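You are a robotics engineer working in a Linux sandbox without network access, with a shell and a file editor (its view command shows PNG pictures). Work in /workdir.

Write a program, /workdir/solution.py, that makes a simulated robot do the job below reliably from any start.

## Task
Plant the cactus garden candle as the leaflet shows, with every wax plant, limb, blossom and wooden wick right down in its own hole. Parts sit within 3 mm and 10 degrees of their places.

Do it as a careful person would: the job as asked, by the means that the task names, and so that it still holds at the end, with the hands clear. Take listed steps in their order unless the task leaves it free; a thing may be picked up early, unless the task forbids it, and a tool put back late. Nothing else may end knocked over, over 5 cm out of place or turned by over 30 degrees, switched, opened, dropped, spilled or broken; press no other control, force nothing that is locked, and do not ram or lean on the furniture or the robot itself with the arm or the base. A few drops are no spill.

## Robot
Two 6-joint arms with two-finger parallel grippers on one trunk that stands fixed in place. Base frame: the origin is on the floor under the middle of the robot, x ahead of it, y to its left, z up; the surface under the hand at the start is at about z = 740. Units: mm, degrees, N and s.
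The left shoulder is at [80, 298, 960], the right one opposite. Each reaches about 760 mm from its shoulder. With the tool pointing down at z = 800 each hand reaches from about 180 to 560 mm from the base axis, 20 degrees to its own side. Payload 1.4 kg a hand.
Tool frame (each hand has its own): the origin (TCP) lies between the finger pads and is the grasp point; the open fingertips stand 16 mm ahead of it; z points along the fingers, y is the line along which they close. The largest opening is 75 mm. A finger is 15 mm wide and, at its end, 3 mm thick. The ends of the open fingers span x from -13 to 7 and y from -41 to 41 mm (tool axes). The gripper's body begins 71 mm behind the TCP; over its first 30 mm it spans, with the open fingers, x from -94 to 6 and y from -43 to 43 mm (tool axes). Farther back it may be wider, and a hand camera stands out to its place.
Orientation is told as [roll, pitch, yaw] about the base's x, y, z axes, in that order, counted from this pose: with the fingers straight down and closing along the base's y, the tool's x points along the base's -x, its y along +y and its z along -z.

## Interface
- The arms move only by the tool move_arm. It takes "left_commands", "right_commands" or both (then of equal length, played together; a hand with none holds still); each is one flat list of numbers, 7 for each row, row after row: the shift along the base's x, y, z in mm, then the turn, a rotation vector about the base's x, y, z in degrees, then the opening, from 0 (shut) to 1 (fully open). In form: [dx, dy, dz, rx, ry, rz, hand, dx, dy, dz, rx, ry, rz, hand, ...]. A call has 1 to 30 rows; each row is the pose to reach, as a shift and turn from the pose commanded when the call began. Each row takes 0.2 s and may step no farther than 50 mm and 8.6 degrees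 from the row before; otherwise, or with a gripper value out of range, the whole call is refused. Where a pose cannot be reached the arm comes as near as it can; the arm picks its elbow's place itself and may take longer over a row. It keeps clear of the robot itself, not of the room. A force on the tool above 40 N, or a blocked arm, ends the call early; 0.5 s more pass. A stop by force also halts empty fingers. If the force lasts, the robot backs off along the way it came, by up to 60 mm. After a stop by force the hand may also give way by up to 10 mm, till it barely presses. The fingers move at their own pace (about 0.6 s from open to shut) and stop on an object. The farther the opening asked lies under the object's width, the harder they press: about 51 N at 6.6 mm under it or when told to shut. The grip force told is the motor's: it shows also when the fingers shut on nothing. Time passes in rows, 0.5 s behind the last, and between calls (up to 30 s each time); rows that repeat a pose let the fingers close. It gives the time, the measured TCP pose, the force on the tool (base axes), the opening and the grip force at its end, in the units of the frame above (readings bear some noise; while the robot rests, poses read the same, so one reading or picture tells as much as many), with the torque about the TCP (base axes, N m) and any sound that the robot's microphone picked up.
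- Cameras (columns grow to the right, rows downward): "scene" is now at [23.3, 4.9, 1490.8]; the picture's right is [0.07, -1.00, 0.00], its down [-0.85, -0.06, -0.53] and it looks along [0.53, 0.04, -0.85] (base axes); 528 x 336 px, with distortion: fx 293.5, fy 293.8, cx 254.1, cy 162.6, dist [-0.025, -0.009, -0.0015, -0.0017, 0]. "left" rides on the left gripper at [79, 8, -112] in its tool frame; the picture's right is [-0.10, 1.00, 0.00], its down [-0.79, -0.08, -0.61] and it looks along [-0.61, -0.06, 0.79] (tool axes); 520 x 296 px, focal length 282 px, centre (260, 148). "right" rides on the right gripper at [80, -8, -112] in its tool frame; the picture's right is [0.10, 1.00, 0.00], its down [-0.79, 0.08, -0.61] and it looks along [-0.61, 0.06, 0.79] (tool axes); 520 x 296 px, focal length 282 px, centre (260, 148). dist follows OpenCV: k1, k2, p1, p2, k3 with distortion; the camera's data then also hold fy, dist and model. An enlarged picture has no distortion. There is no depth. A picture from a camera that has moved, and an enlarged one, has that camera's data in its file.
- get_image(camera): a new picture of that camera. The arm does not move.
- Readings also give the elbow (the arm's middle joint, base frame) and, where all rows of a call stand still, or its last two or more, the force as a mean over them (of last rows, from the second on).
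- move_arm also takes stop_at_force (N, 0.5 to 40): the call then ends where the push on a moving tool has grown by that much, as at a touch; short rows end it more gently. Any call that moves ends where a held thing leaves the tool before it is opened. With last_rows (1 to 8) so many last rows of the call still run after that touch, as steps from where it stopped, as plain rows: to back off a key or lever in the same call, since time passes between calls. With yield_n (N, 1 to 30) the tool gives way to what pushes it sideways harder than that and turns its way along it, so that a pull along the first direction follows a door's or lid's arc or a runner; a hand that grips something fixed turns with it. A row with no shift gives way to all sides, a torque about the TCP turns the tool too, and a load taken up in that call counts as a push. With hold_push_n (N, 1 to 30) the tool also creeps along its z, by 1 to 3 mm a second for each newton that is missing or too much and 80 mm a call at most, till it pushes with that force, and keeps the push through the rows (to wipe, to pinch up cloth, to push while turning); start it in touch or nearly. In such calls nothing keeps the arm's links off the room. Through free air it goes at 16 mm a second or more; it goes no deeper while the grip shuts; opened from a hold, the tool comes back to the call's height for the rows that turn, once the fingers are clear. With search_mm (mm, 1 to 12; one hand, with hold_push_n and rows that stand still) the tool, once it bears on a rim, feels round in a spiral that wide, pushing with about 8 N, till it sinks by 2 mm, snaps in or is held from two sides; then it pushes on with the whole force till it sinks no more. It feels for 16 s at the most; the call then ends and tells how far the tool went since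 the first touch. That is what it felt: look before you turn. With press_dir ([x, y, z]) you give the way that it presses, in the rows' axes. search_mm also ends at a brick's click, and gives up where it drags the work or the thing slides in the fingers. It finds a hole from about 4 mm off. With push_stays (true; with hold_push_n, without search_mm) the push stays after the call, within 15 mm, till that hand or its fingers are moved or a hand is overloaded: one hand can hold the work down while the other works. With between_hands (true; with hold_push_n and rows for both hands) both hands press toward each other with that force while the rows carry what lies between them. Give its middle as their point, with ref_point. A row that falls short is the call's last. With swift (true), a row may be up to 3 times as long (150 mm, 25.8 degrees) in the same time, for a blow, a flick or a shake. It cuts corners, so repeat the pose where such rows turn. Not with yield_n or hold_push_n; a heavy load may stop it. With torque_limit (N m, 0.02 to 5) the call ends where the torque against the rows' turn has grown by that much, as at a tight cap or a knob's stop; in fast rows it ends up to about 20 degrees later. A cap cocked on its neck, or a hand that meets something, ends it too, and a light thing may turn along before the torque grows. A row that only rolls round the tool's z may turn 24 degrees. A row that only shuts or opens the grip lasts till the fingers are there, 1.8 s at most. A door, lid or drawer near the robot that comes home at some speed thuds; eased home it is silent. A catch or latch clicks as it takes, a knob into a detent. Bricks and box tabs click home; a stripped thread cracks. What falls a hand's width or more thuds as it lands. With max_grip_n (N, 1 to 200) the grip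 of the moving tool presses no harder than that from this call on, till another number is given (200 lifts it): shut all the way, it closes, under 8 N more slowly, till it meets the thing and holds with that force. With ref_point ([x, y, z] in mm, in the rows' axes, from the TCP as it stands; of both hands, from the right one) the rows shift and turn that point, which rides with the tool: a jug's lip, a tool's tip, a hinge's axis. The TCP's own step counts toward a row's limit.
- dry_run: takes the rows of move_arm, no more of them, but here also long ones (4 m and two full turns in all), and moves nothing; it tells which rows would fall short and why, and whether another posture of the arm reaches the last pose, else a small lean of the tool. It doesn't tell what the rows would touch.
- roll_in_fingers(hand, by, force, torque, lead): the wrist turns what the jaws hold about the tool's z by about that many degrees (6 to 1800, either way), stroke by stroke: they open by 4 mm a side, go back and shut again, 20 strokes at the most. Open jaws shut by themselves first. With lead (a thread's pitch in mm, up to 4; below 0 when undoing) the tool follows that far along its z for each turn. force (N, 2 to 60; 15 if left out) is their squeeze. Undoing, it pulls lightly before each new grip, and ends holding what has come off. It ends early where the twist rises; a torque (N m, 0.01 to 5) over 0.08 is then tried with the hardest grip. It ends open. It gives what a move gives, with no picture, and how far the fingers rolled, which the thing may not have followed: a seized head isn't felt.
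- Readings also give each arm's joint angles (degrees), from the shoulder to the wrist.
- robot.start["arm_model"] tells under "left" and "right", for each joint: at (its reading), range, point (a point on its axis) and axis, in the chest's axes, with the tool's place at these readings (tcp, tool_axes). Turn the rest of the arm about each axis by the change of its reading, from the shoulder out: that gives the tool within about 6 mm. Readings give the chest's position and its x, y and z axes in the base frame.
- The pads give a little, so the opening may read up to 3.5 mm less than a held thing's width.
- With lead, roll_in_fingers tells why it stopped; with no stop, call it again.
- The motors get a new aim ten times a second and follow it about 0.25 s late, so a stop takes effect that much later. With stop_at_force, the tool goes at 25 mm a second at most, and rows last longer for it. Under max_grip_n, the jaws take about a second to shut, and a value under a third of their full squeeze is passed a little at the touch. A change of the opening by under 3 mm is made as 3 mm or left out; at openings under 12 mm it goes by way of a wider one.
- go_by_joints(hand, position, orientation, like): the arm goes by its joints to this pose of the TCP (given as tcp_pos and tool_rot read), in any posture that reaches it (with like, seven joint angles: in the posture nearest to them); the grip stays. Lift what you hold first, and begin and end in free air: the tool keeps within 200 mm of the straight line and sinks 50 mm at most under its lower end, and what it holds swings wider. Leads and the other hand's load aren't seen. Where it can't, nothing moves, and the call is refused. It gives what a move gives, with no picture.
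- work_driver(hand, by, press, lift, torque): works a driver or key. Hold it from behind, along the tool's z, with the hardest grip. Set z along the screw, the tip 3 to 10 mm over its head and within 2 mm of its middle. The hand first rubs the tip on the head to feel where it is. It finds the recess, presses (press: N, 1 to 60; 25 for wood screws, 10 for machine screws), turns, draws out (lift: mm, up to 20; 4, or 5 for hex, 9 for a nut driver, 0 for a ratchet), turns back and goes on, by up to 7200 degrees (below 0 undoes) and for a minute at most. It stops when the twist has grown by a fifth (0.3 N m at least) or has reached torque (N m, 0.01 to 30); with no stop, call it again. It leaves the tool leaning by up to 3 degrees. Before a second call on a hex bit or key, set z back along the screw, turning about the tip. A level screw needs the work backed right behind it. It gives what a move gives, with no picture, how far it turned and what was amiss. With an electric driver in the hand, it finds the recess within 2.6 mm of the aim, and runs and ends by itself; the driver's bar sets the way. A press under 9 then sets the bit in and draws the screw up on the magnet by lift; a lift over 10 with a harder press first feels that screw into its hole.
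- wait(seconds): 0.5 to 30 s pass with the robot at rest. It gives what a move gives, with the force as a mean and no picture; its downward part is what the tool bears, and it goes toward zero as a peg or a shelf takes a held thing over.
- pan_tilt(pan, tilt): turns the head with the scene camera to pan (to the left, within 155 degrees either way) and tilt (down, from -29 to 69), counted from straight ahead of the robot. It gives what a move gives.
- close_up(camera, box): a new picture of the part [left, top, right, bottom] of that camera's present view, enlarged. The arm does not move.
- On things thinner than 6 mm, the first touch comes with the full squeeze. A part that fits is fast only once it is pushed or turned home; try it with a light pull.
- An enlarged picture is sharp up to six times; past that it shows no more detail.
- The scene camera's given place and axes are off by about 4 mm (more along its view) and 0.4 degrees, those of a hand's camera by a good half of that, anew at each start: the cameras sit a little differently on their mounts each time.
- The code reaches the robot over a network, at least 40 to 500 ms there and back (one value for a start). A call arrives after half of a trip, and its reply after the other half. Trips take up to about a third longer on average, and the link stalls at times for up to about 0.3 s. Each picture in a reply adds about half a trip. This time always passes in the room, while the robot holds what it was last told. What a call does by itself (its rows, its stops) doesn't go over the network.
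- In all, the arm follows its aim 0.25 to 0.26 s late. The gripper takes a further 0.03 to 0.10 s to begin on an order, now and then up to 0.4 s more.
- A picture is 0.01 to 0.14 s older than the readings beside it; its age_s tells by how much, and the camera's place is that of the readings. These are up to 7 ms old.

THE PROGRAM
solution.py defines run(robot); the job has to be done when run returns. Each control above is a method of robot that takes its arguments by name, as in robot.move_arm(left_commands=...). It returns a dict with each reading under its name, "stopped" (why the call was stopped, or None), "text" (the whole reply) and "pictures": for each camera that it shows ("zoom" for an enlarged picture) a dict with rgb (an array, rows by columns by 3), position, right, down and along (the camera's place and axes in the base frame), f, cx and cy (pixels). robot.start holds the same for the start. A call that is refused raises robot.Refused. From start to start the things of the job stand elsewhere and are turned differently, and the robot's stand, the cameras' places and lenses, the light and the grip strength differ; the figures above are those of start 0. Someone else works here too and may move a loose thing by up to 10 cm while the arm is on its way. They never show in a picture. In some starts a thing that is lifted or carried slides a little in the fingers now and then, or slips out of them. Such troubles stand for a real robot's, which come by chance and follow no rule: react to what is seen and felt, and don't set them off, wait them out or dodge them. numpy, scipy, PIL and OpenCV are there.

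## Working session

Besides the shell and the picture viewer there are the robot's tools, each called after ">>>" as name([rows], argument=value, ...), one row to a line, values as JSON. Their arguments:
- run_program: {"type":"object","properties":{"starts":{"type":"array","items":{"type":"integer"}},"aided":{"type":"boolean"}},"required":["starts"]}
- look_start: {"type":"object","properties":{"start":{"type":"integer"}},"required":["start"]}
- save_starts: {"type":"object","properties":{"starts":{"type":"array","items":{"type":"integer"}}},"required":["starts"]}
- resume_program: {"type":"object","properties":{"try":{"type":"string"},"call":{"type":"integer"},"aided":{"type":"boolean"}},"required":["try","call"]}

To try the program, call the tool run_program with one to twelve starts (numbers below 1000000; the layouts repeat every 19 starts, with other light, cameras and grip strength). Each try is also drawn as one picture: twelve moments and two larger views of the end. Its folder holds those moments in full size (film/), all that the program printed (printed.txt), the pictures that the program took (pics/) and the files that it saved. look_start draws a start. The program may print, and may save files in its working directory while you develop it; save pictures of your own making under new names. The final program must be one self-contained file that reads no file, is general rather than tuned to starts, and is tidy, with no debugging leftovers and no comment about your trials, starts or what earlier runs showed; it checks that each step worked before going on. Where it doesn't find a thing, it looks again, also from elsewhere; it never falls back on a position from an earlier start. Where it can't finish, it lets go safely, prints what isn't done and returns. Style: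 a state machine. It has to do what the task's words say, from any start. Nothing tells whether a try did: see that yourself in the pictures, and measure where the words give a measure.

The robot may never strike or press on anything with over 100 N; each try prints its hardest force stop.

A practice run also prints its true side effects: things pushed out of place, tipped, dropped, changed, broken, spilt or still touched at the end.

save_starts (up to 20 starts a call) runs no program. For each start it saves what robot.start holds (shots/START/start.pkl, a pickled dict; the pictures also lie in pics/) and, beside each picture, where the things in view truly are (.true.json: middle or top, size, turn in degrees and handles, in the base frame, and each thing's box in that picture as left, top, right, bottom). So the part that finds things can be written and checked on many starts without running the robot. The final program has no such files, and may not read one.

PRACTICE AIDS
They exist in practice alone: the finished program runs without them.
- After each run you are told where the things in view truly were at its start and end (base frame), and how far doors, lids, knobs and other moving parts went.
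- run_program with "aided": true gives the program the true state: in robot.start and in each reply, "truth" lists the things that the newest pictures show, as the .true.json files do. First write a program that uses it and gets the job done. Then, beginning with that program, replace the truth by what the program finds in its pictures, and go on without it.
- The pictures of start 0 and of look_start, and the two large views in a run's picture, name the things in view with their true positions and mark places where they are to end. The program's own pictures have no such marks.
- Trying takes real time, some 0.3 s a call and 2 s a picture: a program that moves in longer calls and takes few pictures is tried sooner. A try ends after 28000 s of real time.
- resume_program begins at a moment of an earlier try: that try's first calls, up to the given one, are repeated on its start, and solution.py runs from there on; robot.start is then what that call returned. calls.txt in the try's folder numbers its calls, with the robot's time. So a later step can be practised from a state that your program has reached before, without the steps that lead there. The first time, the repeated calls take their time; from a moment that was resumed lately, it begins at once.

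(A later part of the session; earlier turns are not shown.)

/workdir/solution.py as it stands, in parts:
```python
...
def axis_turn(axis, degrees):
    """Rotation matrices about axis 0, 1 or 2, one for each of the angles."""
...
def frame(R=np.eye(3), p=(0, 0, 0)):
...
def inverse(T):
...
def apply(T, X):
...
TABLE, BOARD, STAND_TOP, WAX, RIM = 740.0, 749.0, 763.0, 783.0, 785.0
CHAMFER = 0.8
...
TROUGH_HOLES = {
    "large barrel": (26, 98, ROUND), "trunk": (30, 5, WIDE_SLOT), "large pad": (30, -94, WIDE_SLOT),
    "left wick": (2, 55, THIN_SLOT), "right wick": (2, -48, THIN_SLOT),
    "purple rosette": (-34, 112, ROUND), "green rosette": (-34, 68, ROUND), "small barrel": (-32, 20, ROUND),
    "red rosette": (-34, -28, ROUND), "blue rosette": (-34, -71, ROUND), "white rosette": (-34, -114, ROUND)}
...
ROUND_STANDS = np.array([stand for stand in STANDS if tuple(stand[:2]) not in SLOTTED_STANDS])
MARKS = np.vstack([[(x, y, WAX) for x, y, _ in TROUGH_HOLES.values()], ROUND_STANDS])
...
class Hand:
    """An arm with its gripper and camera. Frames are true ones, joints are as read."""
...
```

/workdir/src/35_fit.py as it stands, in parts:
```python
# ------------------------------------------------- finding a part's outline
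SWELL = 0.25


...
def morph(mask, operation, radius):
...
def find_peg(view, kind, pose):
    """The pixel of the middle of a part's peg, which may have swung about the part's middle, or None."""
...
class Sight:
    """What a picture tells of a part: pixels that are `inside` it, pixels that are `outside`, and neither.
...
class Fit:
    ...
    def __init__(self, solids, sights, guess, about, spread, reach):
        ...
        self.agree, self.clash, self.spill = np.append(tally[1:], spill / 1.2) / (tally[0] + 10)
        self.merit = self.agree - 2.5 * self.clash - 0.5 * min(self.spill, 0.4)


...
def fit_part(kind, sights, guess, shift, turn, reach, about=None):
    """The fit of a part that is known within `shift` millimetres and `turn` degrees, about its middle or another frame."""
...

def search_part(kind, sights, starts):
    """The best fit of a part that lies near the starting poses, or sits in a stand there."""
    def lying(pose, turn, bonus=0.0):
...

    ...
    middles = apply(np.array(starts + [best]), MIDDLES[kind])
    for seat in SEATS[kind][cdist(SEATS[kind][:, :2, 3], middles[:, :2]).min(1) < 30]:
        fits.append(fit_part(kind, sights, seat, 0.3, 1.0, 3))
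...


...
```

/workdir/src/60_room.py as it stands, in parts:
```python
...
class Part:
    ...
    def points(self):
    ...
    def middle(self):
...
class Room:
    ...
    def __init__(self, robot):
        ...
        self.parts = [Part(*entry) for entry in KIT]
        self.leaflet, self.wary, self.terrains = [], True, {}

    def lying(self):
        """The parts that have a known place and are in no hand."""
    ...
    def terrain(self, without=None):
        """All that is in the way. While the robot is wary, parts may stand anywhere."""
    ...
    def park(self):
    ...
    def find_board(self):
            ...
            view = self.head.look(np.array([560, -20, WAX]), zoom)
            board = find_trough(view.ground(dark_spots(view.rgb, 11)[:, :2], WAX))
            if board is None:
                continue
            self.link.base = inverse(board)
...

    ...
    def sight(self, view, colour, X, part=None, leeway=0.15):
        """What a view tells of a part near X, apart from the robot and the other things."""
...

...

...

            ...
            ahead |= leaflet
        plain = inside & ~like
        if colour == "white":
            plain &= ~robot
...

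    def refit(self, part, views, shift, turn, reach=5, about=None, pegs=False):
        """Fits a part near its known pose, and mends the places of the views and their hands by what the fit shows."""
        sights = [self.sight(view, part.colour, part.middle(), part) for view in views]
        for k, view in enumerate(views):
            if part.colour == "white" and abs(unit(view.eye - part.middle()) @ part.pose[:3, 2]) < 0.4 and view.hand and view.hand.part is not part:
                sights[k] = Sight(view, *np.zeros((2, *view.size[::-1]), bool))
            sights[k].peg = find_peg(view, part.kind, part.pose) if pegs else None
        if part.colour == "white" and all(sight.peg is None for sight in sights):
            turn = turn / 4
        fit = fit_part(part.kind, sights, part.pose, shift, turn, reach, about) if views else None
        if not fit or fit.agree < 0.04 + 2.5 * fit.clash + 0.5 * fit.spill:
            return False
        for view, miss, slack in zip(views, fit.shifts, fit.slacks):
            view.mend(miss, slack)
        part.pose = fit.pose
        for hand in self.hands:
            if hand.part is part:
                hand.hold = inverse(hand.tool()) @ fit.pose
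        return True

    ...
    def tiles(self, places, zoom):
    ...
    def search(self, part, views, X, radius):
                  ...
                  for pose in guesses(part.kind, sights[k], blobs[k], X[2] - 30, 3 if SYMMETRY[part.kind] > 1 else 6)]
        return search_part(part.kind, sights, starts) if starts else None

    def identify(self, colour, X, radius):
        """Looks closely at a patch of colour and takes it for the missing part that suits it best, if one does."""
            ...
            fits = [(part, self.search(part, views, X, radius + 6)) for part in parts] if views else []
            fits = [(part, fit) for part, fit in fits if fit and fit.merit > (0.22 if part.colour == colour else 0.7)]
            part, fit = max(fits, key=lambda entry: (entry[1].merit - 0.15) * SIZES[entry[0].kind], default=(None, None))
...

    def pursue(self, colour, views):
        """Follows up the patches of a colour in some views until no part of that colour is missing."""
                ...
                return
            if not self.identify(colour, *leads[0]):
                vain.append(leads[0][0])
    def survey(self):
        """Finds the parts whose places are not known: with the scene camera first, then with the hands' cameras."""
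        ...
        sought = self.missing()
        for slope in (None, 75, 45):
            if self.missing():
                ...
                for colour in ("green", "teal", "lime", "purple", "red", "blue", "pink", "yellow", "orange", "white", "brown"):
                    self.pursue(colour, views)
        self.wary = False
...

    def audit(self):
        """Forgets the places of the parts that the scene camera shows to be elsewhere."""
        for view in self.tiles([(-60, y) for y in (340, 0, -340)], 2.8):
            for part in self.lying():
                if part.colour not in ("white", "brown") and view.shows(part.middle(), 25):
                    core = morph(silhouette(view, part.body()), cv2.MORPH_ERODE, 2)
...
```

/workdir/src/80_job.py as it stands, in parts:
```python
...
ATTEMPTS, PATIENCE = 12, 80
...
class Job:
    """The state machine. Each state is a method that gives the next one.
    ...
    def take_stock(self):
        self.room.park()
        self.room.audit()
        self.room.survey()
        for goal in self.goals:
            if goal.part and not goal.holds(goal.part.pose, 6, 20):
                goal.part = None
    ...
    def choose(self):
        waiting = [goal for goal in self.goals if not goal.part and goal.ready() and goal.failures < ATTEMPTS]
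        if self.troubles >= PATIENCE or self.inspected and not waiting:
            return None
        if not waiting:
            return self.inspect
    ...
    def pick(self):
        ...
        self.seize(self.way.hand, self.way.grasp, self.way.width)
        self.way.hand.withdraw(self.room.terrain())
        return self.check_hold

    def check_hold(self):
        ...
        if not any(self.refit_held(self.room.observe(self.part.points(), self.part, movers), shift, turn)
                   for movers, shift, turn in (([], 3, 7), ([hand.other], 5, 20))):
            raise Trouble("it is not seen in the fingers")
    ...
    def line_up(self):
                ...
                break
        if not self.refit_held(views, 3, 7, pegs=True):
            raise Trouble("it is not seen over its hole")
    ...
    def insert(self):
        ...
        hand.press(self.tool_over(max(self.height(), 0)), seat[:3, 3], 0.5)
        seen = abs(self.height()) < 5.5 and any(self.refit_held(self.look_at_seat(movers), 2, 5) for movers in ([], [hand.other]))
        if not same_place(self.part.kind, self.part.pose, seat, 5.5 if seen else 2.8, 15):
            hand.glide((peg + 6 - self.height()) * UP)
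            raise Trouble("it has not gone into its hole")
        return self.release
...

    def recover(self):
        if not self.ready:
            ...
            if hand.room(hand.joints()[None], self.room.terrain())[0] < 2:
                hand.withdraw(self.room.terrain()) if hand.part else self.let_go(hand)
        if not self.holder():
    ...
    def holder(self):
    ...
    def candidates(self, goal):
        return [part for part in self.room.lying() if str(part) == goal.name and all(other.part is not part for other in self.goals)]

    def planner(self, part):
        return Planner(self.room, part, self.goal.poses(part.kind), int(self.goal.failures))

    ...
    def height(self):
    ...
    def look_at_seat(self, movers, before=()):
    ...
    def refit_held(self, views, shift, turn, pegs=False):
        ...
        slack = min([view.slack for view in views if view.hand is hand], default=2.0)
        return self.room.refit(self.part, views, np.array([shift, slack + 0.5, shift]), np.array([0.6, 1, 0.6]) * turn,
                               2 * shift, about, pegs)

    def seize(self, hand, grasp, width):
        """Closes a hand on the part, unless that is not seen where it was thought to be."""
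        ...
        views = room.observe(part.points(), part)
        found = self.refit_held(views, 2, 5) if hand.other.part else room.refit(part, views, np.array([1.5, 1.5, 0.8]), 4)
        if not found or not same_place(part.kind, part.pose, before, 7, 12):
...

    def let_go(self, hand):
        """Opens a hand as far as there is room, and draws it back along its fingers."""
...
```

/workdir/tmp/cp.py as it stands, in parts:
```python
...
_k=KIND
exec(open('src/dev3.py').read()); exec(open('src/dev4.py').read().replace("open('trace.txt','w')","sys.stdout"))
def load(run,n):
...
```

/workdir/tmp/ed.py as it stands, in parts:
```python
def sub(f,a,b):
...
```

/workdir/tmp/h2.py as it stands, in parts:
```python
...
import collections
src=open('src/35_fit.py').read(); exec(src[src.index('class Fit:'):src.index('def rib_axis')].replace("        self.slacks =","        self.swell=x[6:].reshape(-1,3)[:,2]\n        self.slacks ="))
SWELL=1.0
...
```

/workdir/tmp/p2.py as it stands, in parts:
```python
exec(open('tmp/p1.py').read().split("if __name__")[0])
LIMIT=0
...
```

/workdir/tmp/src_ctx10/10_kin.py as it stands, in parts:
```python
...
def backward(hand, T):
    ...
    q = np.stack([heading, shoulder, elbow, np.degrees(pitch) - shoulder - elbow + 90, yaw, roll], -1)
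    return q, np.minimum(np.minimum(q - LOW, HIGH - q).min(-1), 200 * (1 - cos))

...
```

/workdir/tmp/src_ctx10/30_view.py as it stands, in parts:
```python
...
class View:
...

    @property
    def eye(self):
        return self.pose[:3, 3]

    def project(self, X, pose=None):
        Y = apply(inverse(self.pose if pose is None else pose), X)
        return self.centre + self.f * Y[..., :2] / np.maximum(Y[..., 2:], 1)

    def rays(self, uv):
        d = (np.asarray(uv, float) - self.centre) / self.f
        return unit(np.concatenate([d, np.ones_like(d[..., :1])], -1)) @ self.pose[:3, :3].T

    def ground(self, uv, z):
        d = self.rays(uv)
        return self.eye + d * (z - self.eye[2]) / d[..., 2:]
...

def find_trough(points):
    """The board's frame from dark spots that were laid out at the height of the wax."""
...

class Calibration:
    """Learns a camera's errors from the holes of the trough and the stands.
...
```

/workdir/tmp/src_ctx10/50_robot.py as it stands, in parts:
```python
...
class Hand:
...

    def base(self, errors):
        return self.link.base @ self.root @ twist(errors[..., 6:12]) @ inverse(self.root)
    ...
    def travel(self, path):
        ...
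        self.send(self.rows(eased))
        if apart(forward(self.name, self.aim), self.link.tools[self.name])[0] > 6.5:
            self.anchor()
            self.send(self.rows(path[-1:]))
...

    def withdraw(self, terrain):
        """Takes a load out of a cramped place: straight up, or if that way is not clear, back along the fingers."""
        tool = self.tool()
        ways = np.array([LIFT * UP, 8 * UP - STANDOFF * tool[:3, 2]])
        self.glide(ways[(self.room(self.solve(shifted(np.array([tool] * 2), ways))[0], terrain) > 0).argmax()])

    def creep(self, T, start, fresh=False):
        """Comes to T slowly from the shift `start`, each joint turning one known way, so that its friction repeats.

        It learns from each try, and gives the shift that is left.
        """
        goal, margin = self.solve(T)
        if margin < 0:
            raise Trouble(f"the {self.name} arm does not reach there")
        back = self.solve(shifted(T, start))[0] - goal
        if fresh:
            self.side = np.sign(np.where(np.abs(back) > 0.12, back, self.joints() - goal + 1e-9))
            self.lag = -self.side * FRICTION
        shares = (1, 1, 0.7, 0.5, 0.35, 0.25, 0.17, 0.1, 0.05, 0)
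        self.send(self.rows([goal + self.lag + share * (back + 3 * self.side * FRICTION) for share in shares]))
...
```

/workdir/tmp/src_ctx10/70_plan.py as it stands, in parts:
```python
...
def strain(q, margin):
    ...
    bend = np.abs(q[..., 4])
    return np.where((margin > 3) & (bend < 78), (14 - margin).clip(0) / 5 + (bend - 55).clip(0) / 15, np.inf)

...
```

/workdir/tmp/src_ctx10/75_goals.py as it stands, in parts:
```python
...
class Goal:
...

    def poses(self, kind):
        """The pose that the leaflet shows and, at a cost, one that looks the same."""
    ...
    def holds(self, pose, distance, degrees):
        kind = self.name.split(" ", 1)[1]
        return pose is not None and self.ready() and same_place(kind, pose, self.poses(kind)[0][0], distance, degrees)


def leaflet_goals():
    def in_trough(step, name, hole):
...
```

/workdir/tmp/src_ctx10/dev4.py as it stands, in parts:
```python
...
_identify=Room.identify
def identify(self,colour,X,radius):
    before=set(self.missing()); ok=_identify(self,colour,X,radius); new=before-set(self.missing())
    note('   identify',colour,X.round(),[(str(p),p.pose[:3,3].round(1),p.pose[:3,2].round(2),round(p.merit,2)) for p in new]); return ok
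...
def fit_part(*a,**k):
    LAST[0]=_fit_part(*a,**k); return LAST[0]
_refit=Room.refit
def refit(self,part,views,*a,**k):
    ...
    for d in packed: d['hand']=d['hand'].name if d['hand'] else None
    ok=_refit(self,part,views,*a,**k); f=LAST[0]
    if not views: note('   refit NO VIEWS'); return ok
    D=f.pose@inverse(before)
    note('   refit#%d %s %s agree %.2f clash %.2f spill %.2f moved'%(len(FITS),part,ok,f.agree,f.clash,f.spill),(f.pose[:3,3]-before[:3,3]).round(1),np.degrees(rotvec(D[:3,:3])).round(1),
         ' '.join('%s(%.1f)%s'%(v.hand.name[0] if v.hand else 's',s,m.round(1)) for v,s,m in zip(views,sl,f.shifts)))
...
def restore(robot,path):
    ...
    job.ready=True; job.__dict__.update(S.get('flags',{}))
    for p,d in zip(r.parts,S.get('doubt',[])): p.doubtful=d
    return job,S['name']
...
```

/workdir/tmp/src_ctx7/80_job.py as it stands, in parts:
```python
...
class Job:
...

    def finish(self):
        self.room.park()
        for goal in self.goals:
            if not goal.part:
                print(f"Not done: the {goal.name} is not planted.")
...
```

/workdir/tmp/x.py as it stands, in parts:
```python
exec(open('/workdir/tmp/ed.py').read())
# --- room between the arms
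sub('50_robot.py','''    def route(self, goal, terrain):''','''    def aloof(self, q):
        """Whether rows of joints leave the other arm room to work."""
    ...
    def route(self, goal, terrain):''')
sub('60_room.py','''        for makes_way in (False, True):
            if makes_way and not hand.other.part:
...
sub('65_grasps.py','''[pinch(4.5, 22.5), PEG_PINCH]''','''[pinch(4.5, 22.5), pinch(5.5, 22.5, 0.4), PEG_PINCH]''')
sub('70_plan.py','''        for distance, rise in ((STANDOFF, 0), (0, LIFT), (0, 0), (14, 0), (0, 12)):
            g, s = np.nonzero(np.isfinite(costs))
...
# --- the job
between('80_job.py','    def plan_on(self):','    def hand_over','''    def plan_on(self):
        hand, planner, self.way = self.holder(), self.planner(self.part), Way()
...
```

```bash
cd /workdir && export OMP_NUM_THREADS=1; python3 - <<'E'
exec(open('/workdir/tmp/ed.py').read())
sub('10_kin.py',"200 * (1 - cos)","110 * (1 - cos)")
sub('35_fit.py',"SWELL = 0.25\n","SWELL = 0.4\n")
sub('35_fit.py',"        self.merit = self.agree - 2.5 * self.clash - 0.5 * min(self.spill, 0.4)\n",
"        self.merit = self.agree - 2.5 * self.clash - 0.5 * min(self.spill, 0.4) - 0.004 * ((x / slack) ** 2 - 4).clip(0, 25).sum()\n")
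sub('35_fit.py','''def search_part(kind, sights, starts):
    """The best fit of a part that lies near the starting poses, or sits in a stand there."""''','''def search_part(kind, sights, starts, seats):
    """The best fit of a part that lies near the starting poses, or sits in one of the seats there."""''')
sub('35_fit.py',"    for seat in SEATS[kind][cdist(SEATS[kind][:, :2, 3], middles[:, :2]).min(1) < 30]:","    for seat in seats[cdist(seats[:, :2, 3], middles[:, :2]).min(1) < 30]:")

between('60_room.py',"    def refit(","        for view, miss, slack in zip",'''    def refit(self, part, views, shift, turn, reach=5, about=None, pegs=False):
        """Fits a part near its known pose, and mends the places of the views and their hands by what the fit shows.

        The part may lie three times as far off as `shift` and `turn` tell, if that suits the views much better.
        """
        sights = [self.sight(view, part.colour, part.middle(), part) for view in views]
        faint = [part.colour == "white" and abs(unit(view.eye - part.middle()) @ part.pose[:3, 2]) < 0.4
                 and view.hand and view.hand.part is not part for view in views]
        for k, view in enumerate(views):
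            if faint[k] and not all(faint):
                sights[k] = Sight(view, *np.zeros((2, *view.size[::-1]), bool))
            sights[k].peg = find_peg(view, part.kind, part.pose) if pegs else None
        if part.colour == "white" and all(sight.peg is None for sight in sights):
            turn = turn / 2
        near, far = (fit_part(part.kind, sights, part.pose, share * shift, share * turn, reach, about) for share in (1, 3))
        fit = far if far.merit > near.merit + 0.04 else near
        if fit.agree < 0.04 + 2.5 * fit.clash + 0.5 * fit.spill:
            return False
''')
sub('60_room.py',"        plain = inside & ~like\n",'''        if part and part.kind in BALLS:
            inside = morph(inside, cv2.MORPH_CLOSE, 2 * view.scale(X))
        plain, outside = inside & ~like, outside & ~inside
''')
sub('60_room.py',"        return search_part(part.kind, sights, starts) if starts else None",
'''        seats = np.array([*SEATS[part.kind], *(seat for name, seat in self.sockets if name == str(part))])
        return search_part(part.kind, sights, starts, seats) if starts else None''')
sub('60_room.py',"        self.leaflet, self.wary, self.terrains = [], True, {}","        self.leaflet, self.sockets, self.wary, self.terrains = [], [], True, {}")
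sub('60_room.py',"    def identify(self, colour, X, radius):","    def identify(self, colour, X, radius, least=0.42):")
sub('60_room.py',"fit.merit > (0.22 if part.colour == colour else 0.7)]","fit.merit > (least if part.colour == colour else 0.7)]")
sub('60_room.py',"    def pursue(self, colour, views):","    def pursue(self, colour, views, least):")
sub('60_room.py',"            if not self.identify(colour, *leads[0]):","            if not self.identify(colour, *leads[0], least):")
sub('60_room.py',"        for slope in (None, 75, 45):","        for slope, least in ((None, 0.42), (75, 0.35), (45, 0.22)):")
sub('60_room.py',"                    self.pursue(colour, views)","                    self.pursue(colour, views, least)")

between('50_robot.py',"    def withdraw(self, terrain):","    def creep(",'''    def withdraw(self, terrain):
        """Takes a load out of a cramped place: up, or if that way is not clear, back along the fingers.

        A peg that sticks in its hole is worked loose, since a hard pull would drag the board. It tells whether the load came.
        """
        start, at = self.tool(), self.part.pose[:3, 3]
        self.glide(12 * UP)
        for force in (1, 2, 3, 0):
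            if self.tool()[2, 3] > start[2, 3] + 6.5 or self.trailing() < 7:
                break
            self.press(shifted(start, 10 * bool(force) * UP), at, -force, force)
        else:
            return False
        tool = self.tool()
        ways = np.array([(LIFT - 12) * UP, -STANDOFF * tool[:3, 2]])
        self.glide(ways[(self.room(self.solve(shifted(np.array([tool] * 2), ways))[0], terrain) > 0).argmax()])
        return True

''')
sub('50_robot.py',"        if apart(forward(self.name, self.aim), self.link.tools[self.name])[0] > 6.5:\n","        if self.trailing() > 6.5:\n")
sub('50_robot.py',"    def base(self, errors):",'''    def trailing(self):
        """How far the tool lies from its aim."""
        return apart(forward(self.name, self.aim), self.link.tools[self.name])[0]

    def base(self, errors):''')

sub('80_job.py',"        self.room.audit()\n        self.room.survey()\n",'''        self.room.audit()
        self.room.sockets = [(goal.name, goal.poses()[0][0]) for goal in self.goals if goal.carrier and goal.ready()]
        self.room.survey()
''')
sub('80_job.py',"        self.way.hand.withdraw(self.room.terrain())\n        return self.check_hold","        self.withdraw()\n        return self.check_hold")
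sub('80_job.py',"        hand.withdraw(self.room.terrain())\n        return self.plan_on","        self.withdraw()\n        return self.plan_on")
sub('80_job.py',"            hand.glide((peg + 6 - self.height()) * UP)\n","            self.withdraw()\n")
sub('80_job.py',"                hand.withdraw(self.room.terrain()) if hand.part else self.let_go(hand)","                self.withdraw() if hand.part else self.let_go(hand)")
sub('80_job.py',"(([], 3, 7), ([hand.other], 5, 20))","(([], 1.2, 3), ([hand.other], 2, 7))")
sub('80_job.py',"self.refit_held(views, 3, 7, pegs=True)","self.refit_held(views, 1.8, 3, pegs=True)")
sub('80_job.py',"self.refit_held(self.look_at_seat(movers), 2, 5)","self.refit_held(self.look_at_seat(movers), 1.2, 3)")
sub('80_job.py',"self.refit_held(views, 2, 5) if hand.other.part else room.refit(part, views, np.array([1.5, 1.5, 0.8]), 4)",
                "self.refit_held(views, 1.2, 2.5) if hand.other.part else room.refit(part, views, np.array([1, 1, 0.5]), 1.5)")
between('80_job.py',"        return self.room.refit(self.part, views, np.array([shift, slack","    def seize(",'''        return self.room.refit(self.part, views, np.array([shift, slack + 0.5, shift]), np.array([0.4, 1, 0.4]) * turn,
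                               4 + 0.8 * turn, about, pegs)

''')
sub('80_job.py',"    def let_go(self, hand):",'''    def withdraw(self):
        if not self.holder().withdraw(self.room.terrain()):
            self.let_go(self.holder())
            self.part.doubtful = True
            raise Trouble("it sticks")

    def let_go(self, hand):''')
sub('80_job.py',"self.goal.poses(part.kind)","self.goal.poses()")
sub('80_job.py',"if str(part) == goal.name and","if str(part) == goal.name and")
between('75_goals.py',"    def poses(self, kind):","def leaflet_goals",'''    @property
    def kind(self):
        return self.name.split(" ", 1)[1]

    def poses(self):
        """The pose that the leaflet shows and, at a cost, one that looks the same."""
        pose = self.carrier.part.pose @ self.place if self.carrier else self.place
        return [(pose, 0.0)] + [(pose @ SPINS[2][1], 25.0)] * (SYMMETRY[self.kind] == 2)

    def holds(self, pose, distance, degrees):
        return pose is not None and self.ready() and same_place(self.kind, pose, self.poses()[0][0], distance, degrees)


''')
s=open('tmp/p1.py').read().replace('poses(kind)','poses()'); open('tmp/p1.py','w').write(s)
s=open('src/dev4.py').read().replace("def identify(self,colour,X,radius):","def identify(self,colour,X,radius,*a):").replace("_identify(self,colour,X,radius)","_identify(self,colour,X,radius,*a)")
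s=s.replace("ok=_refit(self,part,views,*a,**k); f=LAST[0]","del LAST[:]; ok=_refit(self,part,views,*a,**k); far=len(LAST)>1 and LAST[1].merit>LAST[0].merit+0.04; f=LAST[int(far)] if LAST else None")
s=s.replace("LAST[0]=_fit_part(*a,**k); return LAST[0]","LAST.append(_fit_part(*a,**k)); del LAST[:-2]; return LAST[-1]")
s=s.replace("%(len(FITS),part,ok,f.agree","%(len(FITS),part,str(ok)+' FAR'*int(far),f.agree")
s=s.replace("    for p,d in zip(r.parts,S.get('doubt',[]))","    r.sockets=[(g.name,g.poses()[0][0]) for g in job.goals if g.carrier and g.ready()]\n    for p,d in zip(r.parts,S.get('doubt',[]))")
open('src/dev4.py','w').write(s)
E
grep -n "def mend" -A12 src/30_view.py; (time python3 tmp/p1.py . 1 3 6) > tmp/p_a.txt 2>&1 & (cd /workdir; python3 tmp/p1.py . 10 11 14) > tmp/p_b.txt 2>&1; wait; cat tmp/p_a.txt tmp/p_b.txt
```

```text
84:    def mend(self, miss, slack):
85-        """Takes in that things appear some millimetres from where they were expected in the picture."""
86-        way = -self.pose[:3, :2] @ miss
87-        self.pose, self.slack = shifted(self.pose, way), max(slack, 0.3)
88-        if self.hand and self.hand.wide and apart(self.hand.wide.given, self.given)[0] < 1:
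89-            self.hand.mend(way, self.slack)
90-        self.robot = [(solid, shifted(pose, way)) for solid, pose in self.robot]
91-
92-    def shows(self, X, border=0):
93-        uv = self.project(X)
94-        return ((uv > border) & (uv < self.size - border)).all(-1) & (self.scale(X) < self.f / 30)
95-
96-
1 -612 large pad: 10.6 R31/w14 PASS w14 PASS w48>38 [3s]; small pad: 18.5 R46/w24 PASS w10 PASS w24>61 [8s]; yellow: 13.6 R0/w22>0 seat(-150,-200) L60/w22>60 [1s]
3 -619 large barrel: 11.4 L54/w50 PASS w50>60 [2s]; trunk: inf FAIL [0s]; large pad: 10.7 R38/w14 PASS w14 PASS w48>45 [2s]; small barrel: inf FAIL [0s]; small pad: 11.9 L0/w10>0 seat(-55,275) L61/w24>61 [1s]
6 -620 trunk: 8.1 L13/w53 PASS w25>67 [1s]; large pad: 10.8 R38/w14 PASS w14 PASS w48>53 [3s]; blue: 9.0 L18/w31>30 [0s]; pink: 11.2 L8/w22 PASS w22>75 [1s]
mem 363.16

real	0m46.226s
user	0m44.075s
sys	0m1.166s
10 -607 trunk: inf FAIL [3s]; large pad: 10.7 R31/w14 PASS w14 PASS w48>38 [3s]; small pad: 10.5 L1/w10>0 seat(-55,275) L61/w24>61 [2s]; orange: 13.4 R0/w22>0 seat(-150,-200) L60/w22>60 [1s]
11 -611 large pad: 10.6 R38/w14 PASS w14 PASS w48>38 [3s]; small pad: 13.2 L1/w10>0 seat(-55,275) L61/w24>61 [5s]
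14 -608 large pad: 10.7 R30/w14 PASS w14 PASS w48>38 [3s]; small pad: 10.5 L0/w10>0 seat(-55,275) L61/w24>61 [1s]
mem 361.156
```

```bash
cd /workdir && export OMP_NUM_THREADS=1; python3 - <<'E'
exec(open('/workdir/tmp/ed.py').read())
sub('10_kin.py',"110 * (1 - cos)","200 * (1 - cos)")
sub('70_plan.py',"    return np.where((margin > 3) & (bend < 78), (14 - margin).clip(0) / 5 + (bend - 55).clip(0) / 15, np.inf)",
"    costs = (14 - margin).clip(0) / 5 + (8 - margin).clip(0) + (bend - 55).clip(0) / 15\n    return np.where((margin > 3) & (bend < 78), costs, np.inf)")
E
(python3 tmp/p1.py . 1 3 6 0) > tmp/p_a.txt 2>&1 & (cd /workdir; python3 tmp/p1.py . 10 11 14 13) > tmp/p_b.txt 2>&1; wait; cat tmp/p_a.txt tmp/p_b.txt
```

```text
1 -612 large pad: 10.6 R31/w14 PASS w14 PASS w48>38 [3s]; small pad: 18.5 R46/w24 PASS w10 PASS w24>61 [8s]; yellow: 13.6 R0/w22>0 seat(-150,-200) L60/w22>60 [1s]
3 -619 large barrel: 10.1 L54/w50 PASS w50>60 [2s]; trunk: inf FAIL [0s]; large pad: 10.7 R38/w14 PASS w14 PASS w48>38 [2s]; small barrel: inf FAIL [0s]; small pad: 10.7 L0/w10>0 seat(-55,275) L61/w24>61 [1s]
6 -620 large pad: 10.8 R38/w14 PASS w14 PASS w48>45 [3s]; blue: 9.3 L24/w31>22 seat(-150,275) L30/w31>30 [0s]; pink: 11.2 L1/w22 PASS w22>75 [1s]
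0 -554 
mem 363.816
10 -607 trunk: inf FAIL [2s]; large pad: 10.7 R31/w14 PASS w14 PASS w48>38 [3s]; small pad: 10.5 L1/w10>0 seat(-55,275) L61/w24>61 [2s]; orange: 13.5 R0/w22>0 seat(-150,-200) L60/w22>60 [1s]
11 -611 large pad: 10.6 R45/w14 PASS w14 PASS w48>38 [2s]; small pad: 11.6 L1/w10>0 seat(-55,275) L61/w24>61 [5s]
14 -608 large pad: 10.7 R45/w14 PASS w14 PASS w48>38 [3s]; small pad: 10.5 L0/w10>0 seat(-55,275) L61/w24>61 [1s]
13 -562 trunk: 9.6 L46/w53 PASS w25>60 [1s]; large pad: 10.5 R38/w14 PASS w14 PASS w48>53 [3s]
mem 361.952
```

```bash
cd /workdir && export OMP_NUM_THREADS=1; python3 - <<'E'
exec(open('/workdir/tmp/ed.py').read())
between('30_view.py',"def find_trough(points):","class Calibration:",'''def lay_holes(holes, pairs, points):
    """Lays a pattern of holes on some points, by some pairs of its holes; gives how many lie well, and its frame."""
    spots, holes = points @ [1, 1j, 0], holes @ [1, 1j, 0]
    tree, best = cKDTree(points[:, :2]), (0, np.eye(4))
    for a, b in pairs:
        factors = (spots[:, None] - spots) / (holes[a] - holes[b])
        for i, j in np.argwhere(np.abs(np.abs(factors) - 1) < 0.05):
            laid = (np.append(holes, 0) - holes[a]) * factors[i, j] + spots[i]
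            misses = tree.query(np.c_[laid.real, laid.imag][:-1])[0]
            score = np.maximum(1 - (misses / 4) ** 2, 0).sum()
            if score > best[0]:
                best = score, frame(axis_turn(2, np.angle(factors[i, j], deg=True)), [laid[-1].real, laid[-1].imag, 0])
    return best


''')
sub('60_room.py','''            board = find_trough(view.ground(dark_spots(view.rgb, 11)[:, :2], WAX))
            if board is None:
''','''            spots = view.ground(dark_spots(view.rgb, 11)[:, :2], WAX)
            count, board = lay_holes(MARKS[:len(TROUGH_HOLES)], ((5, 10), (0, 2), (6, 9)), spots)
            if count < 7:
''')
between('60_room.py',"    def audit(self):","            for part in self.lying():\n                if part.colour not in",'''    def follow_board(self, views):
        """Takes in that the board has been pushed, if the scene camera shows the holes of the stands elsewhere."""
        spots = np.vstack([view.ground(dark_spots(view.rgb, 11)[:, :2], STAND_TOP - CHAMFER) for view in views])
        pairs = np.argwhere(ROUND_STANDS[:, 1, None] > ROUND_STANDS[:, 1] + 300)
        count, board = lay_holes(ROUND_STANDS, pairs, spots[cdist(spots, ROUND_STANDS).min(1) < 33])
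        if count < 4.5 or np.linalg.norm(apply(board, ROUND_STANDS) - ROUND_STANDS, axis=1).max() < 4:
            return False
        back = inverse(board)
        self.link.base, self.leaflet, self.terrains = back @ self.link.base, [(solid, back @ T) for solid, T in self.leaflet], {}
        for calibration in (camera.calibration for camera in (self.head, *self.hands)):
            calibration.sightings = [(reading, view, apply(back, X), seen) for reading, view, X, seen in calibration.sightings]
        for part in self.lying():
            part.doubtful |= ground_at(part.middle()) < WAX
        return True

    def audit(self):
        """Forgets the places of the parts that the scene camera shows to be elsewhere."""
        views = self.tiles([(-60, y) for y in (340, 0, -340)], 2.8)
        for view in [] if self.follow_board(views) else views:
''')
sub('80_job.py','''        if self.troubles >= PATIENCE or self.inspected and not waiting:
            return None
''','''        if self.troubles >= PATIENCE or self.inspected and not waiting:
            return self.finish
''')
sub('80_job.py','''    def recover(self):''','''    def finish(self):
        self.room.park()

    def recover(self):''')
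E
grep -n "def ground" -A8 src/30_view.py; sed -n 36,42p src/28_terrain.py
cat >> src/dev4.py <<'E'
_lay=lay_holes
def lay_holes(*a):
    r=_lay(*a); note('   holes %.1f shift %.1f'%(r[0],np.linalg.norm(apply(r[1],ROUND_STANDS)-ROUND_STANDS,axis=1).max())); return r
_withdraw=Hand.withdraw
def withdraw(self,terrain):
    z=self.tool()[2,3]; ok=_withdraw(self,terrain); note('    withdraw',ok,'%.0f'%(self.tool()[2,3]-z)); return ok
Hand.withdraw=withdraw
E
sed -i 's/^GRIP_FORCE=.*/GRIP_FORCE=20.0 if START%19 not in (0,16) else 36.0/' src/dev5.py
cat >> src/dev5.py <<'E'
_stock=Job.take_stock
def take_stock(self):
    r=self.room
    if START%19==8 and self.goals[0].part and not hasattr(r,'pushed'):
        r.pushed=True; back=frame(axis_turn(2,2.0),[12,-5,0]); r.link.base=back@r.link.base; r.leaflet=[(s,back@T) for s,T in r.leaflet]; r.terrains={}
        for c in (r.head,*r.hands): c.calibration.sightings=[(a,v,apply(back,X),s) for a,v,X,s in c.calibration.sightings]
        note('FAKE PUSH')
    return _stock(self)
Job.take_stock=take_stock
E
sh build.sh src/dev3.py src/dev4.py src/dev5.py tmp/e.py && python3 -m pyflakes solution.py 2>&1 | head
```

```text
76:    def ground(self, uv, z):
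77-        d = self.rays(uv)
78-        return self.eye + d * (z - self.eye[2]) / d[..., 2:]
79-
80-    def scale(self, X):
81-        """Pixels to the millimetre at these places."""
82-        return self.f / np.maximum((X - self.eye) @ self.pose[:3, 2], 1)
83-
84-    def mend(self, miss, slack):
GROUND = raise_ground(np.zeros(GRID_SHAPE, np.uint8), [(solid, np.eye(4)) for solid in FIXTURES])


def ground_at(X, heights=GROUND):
    return TABLE + heights.ravel()[cells(X)]
python3.13: No module named pyflakes
```

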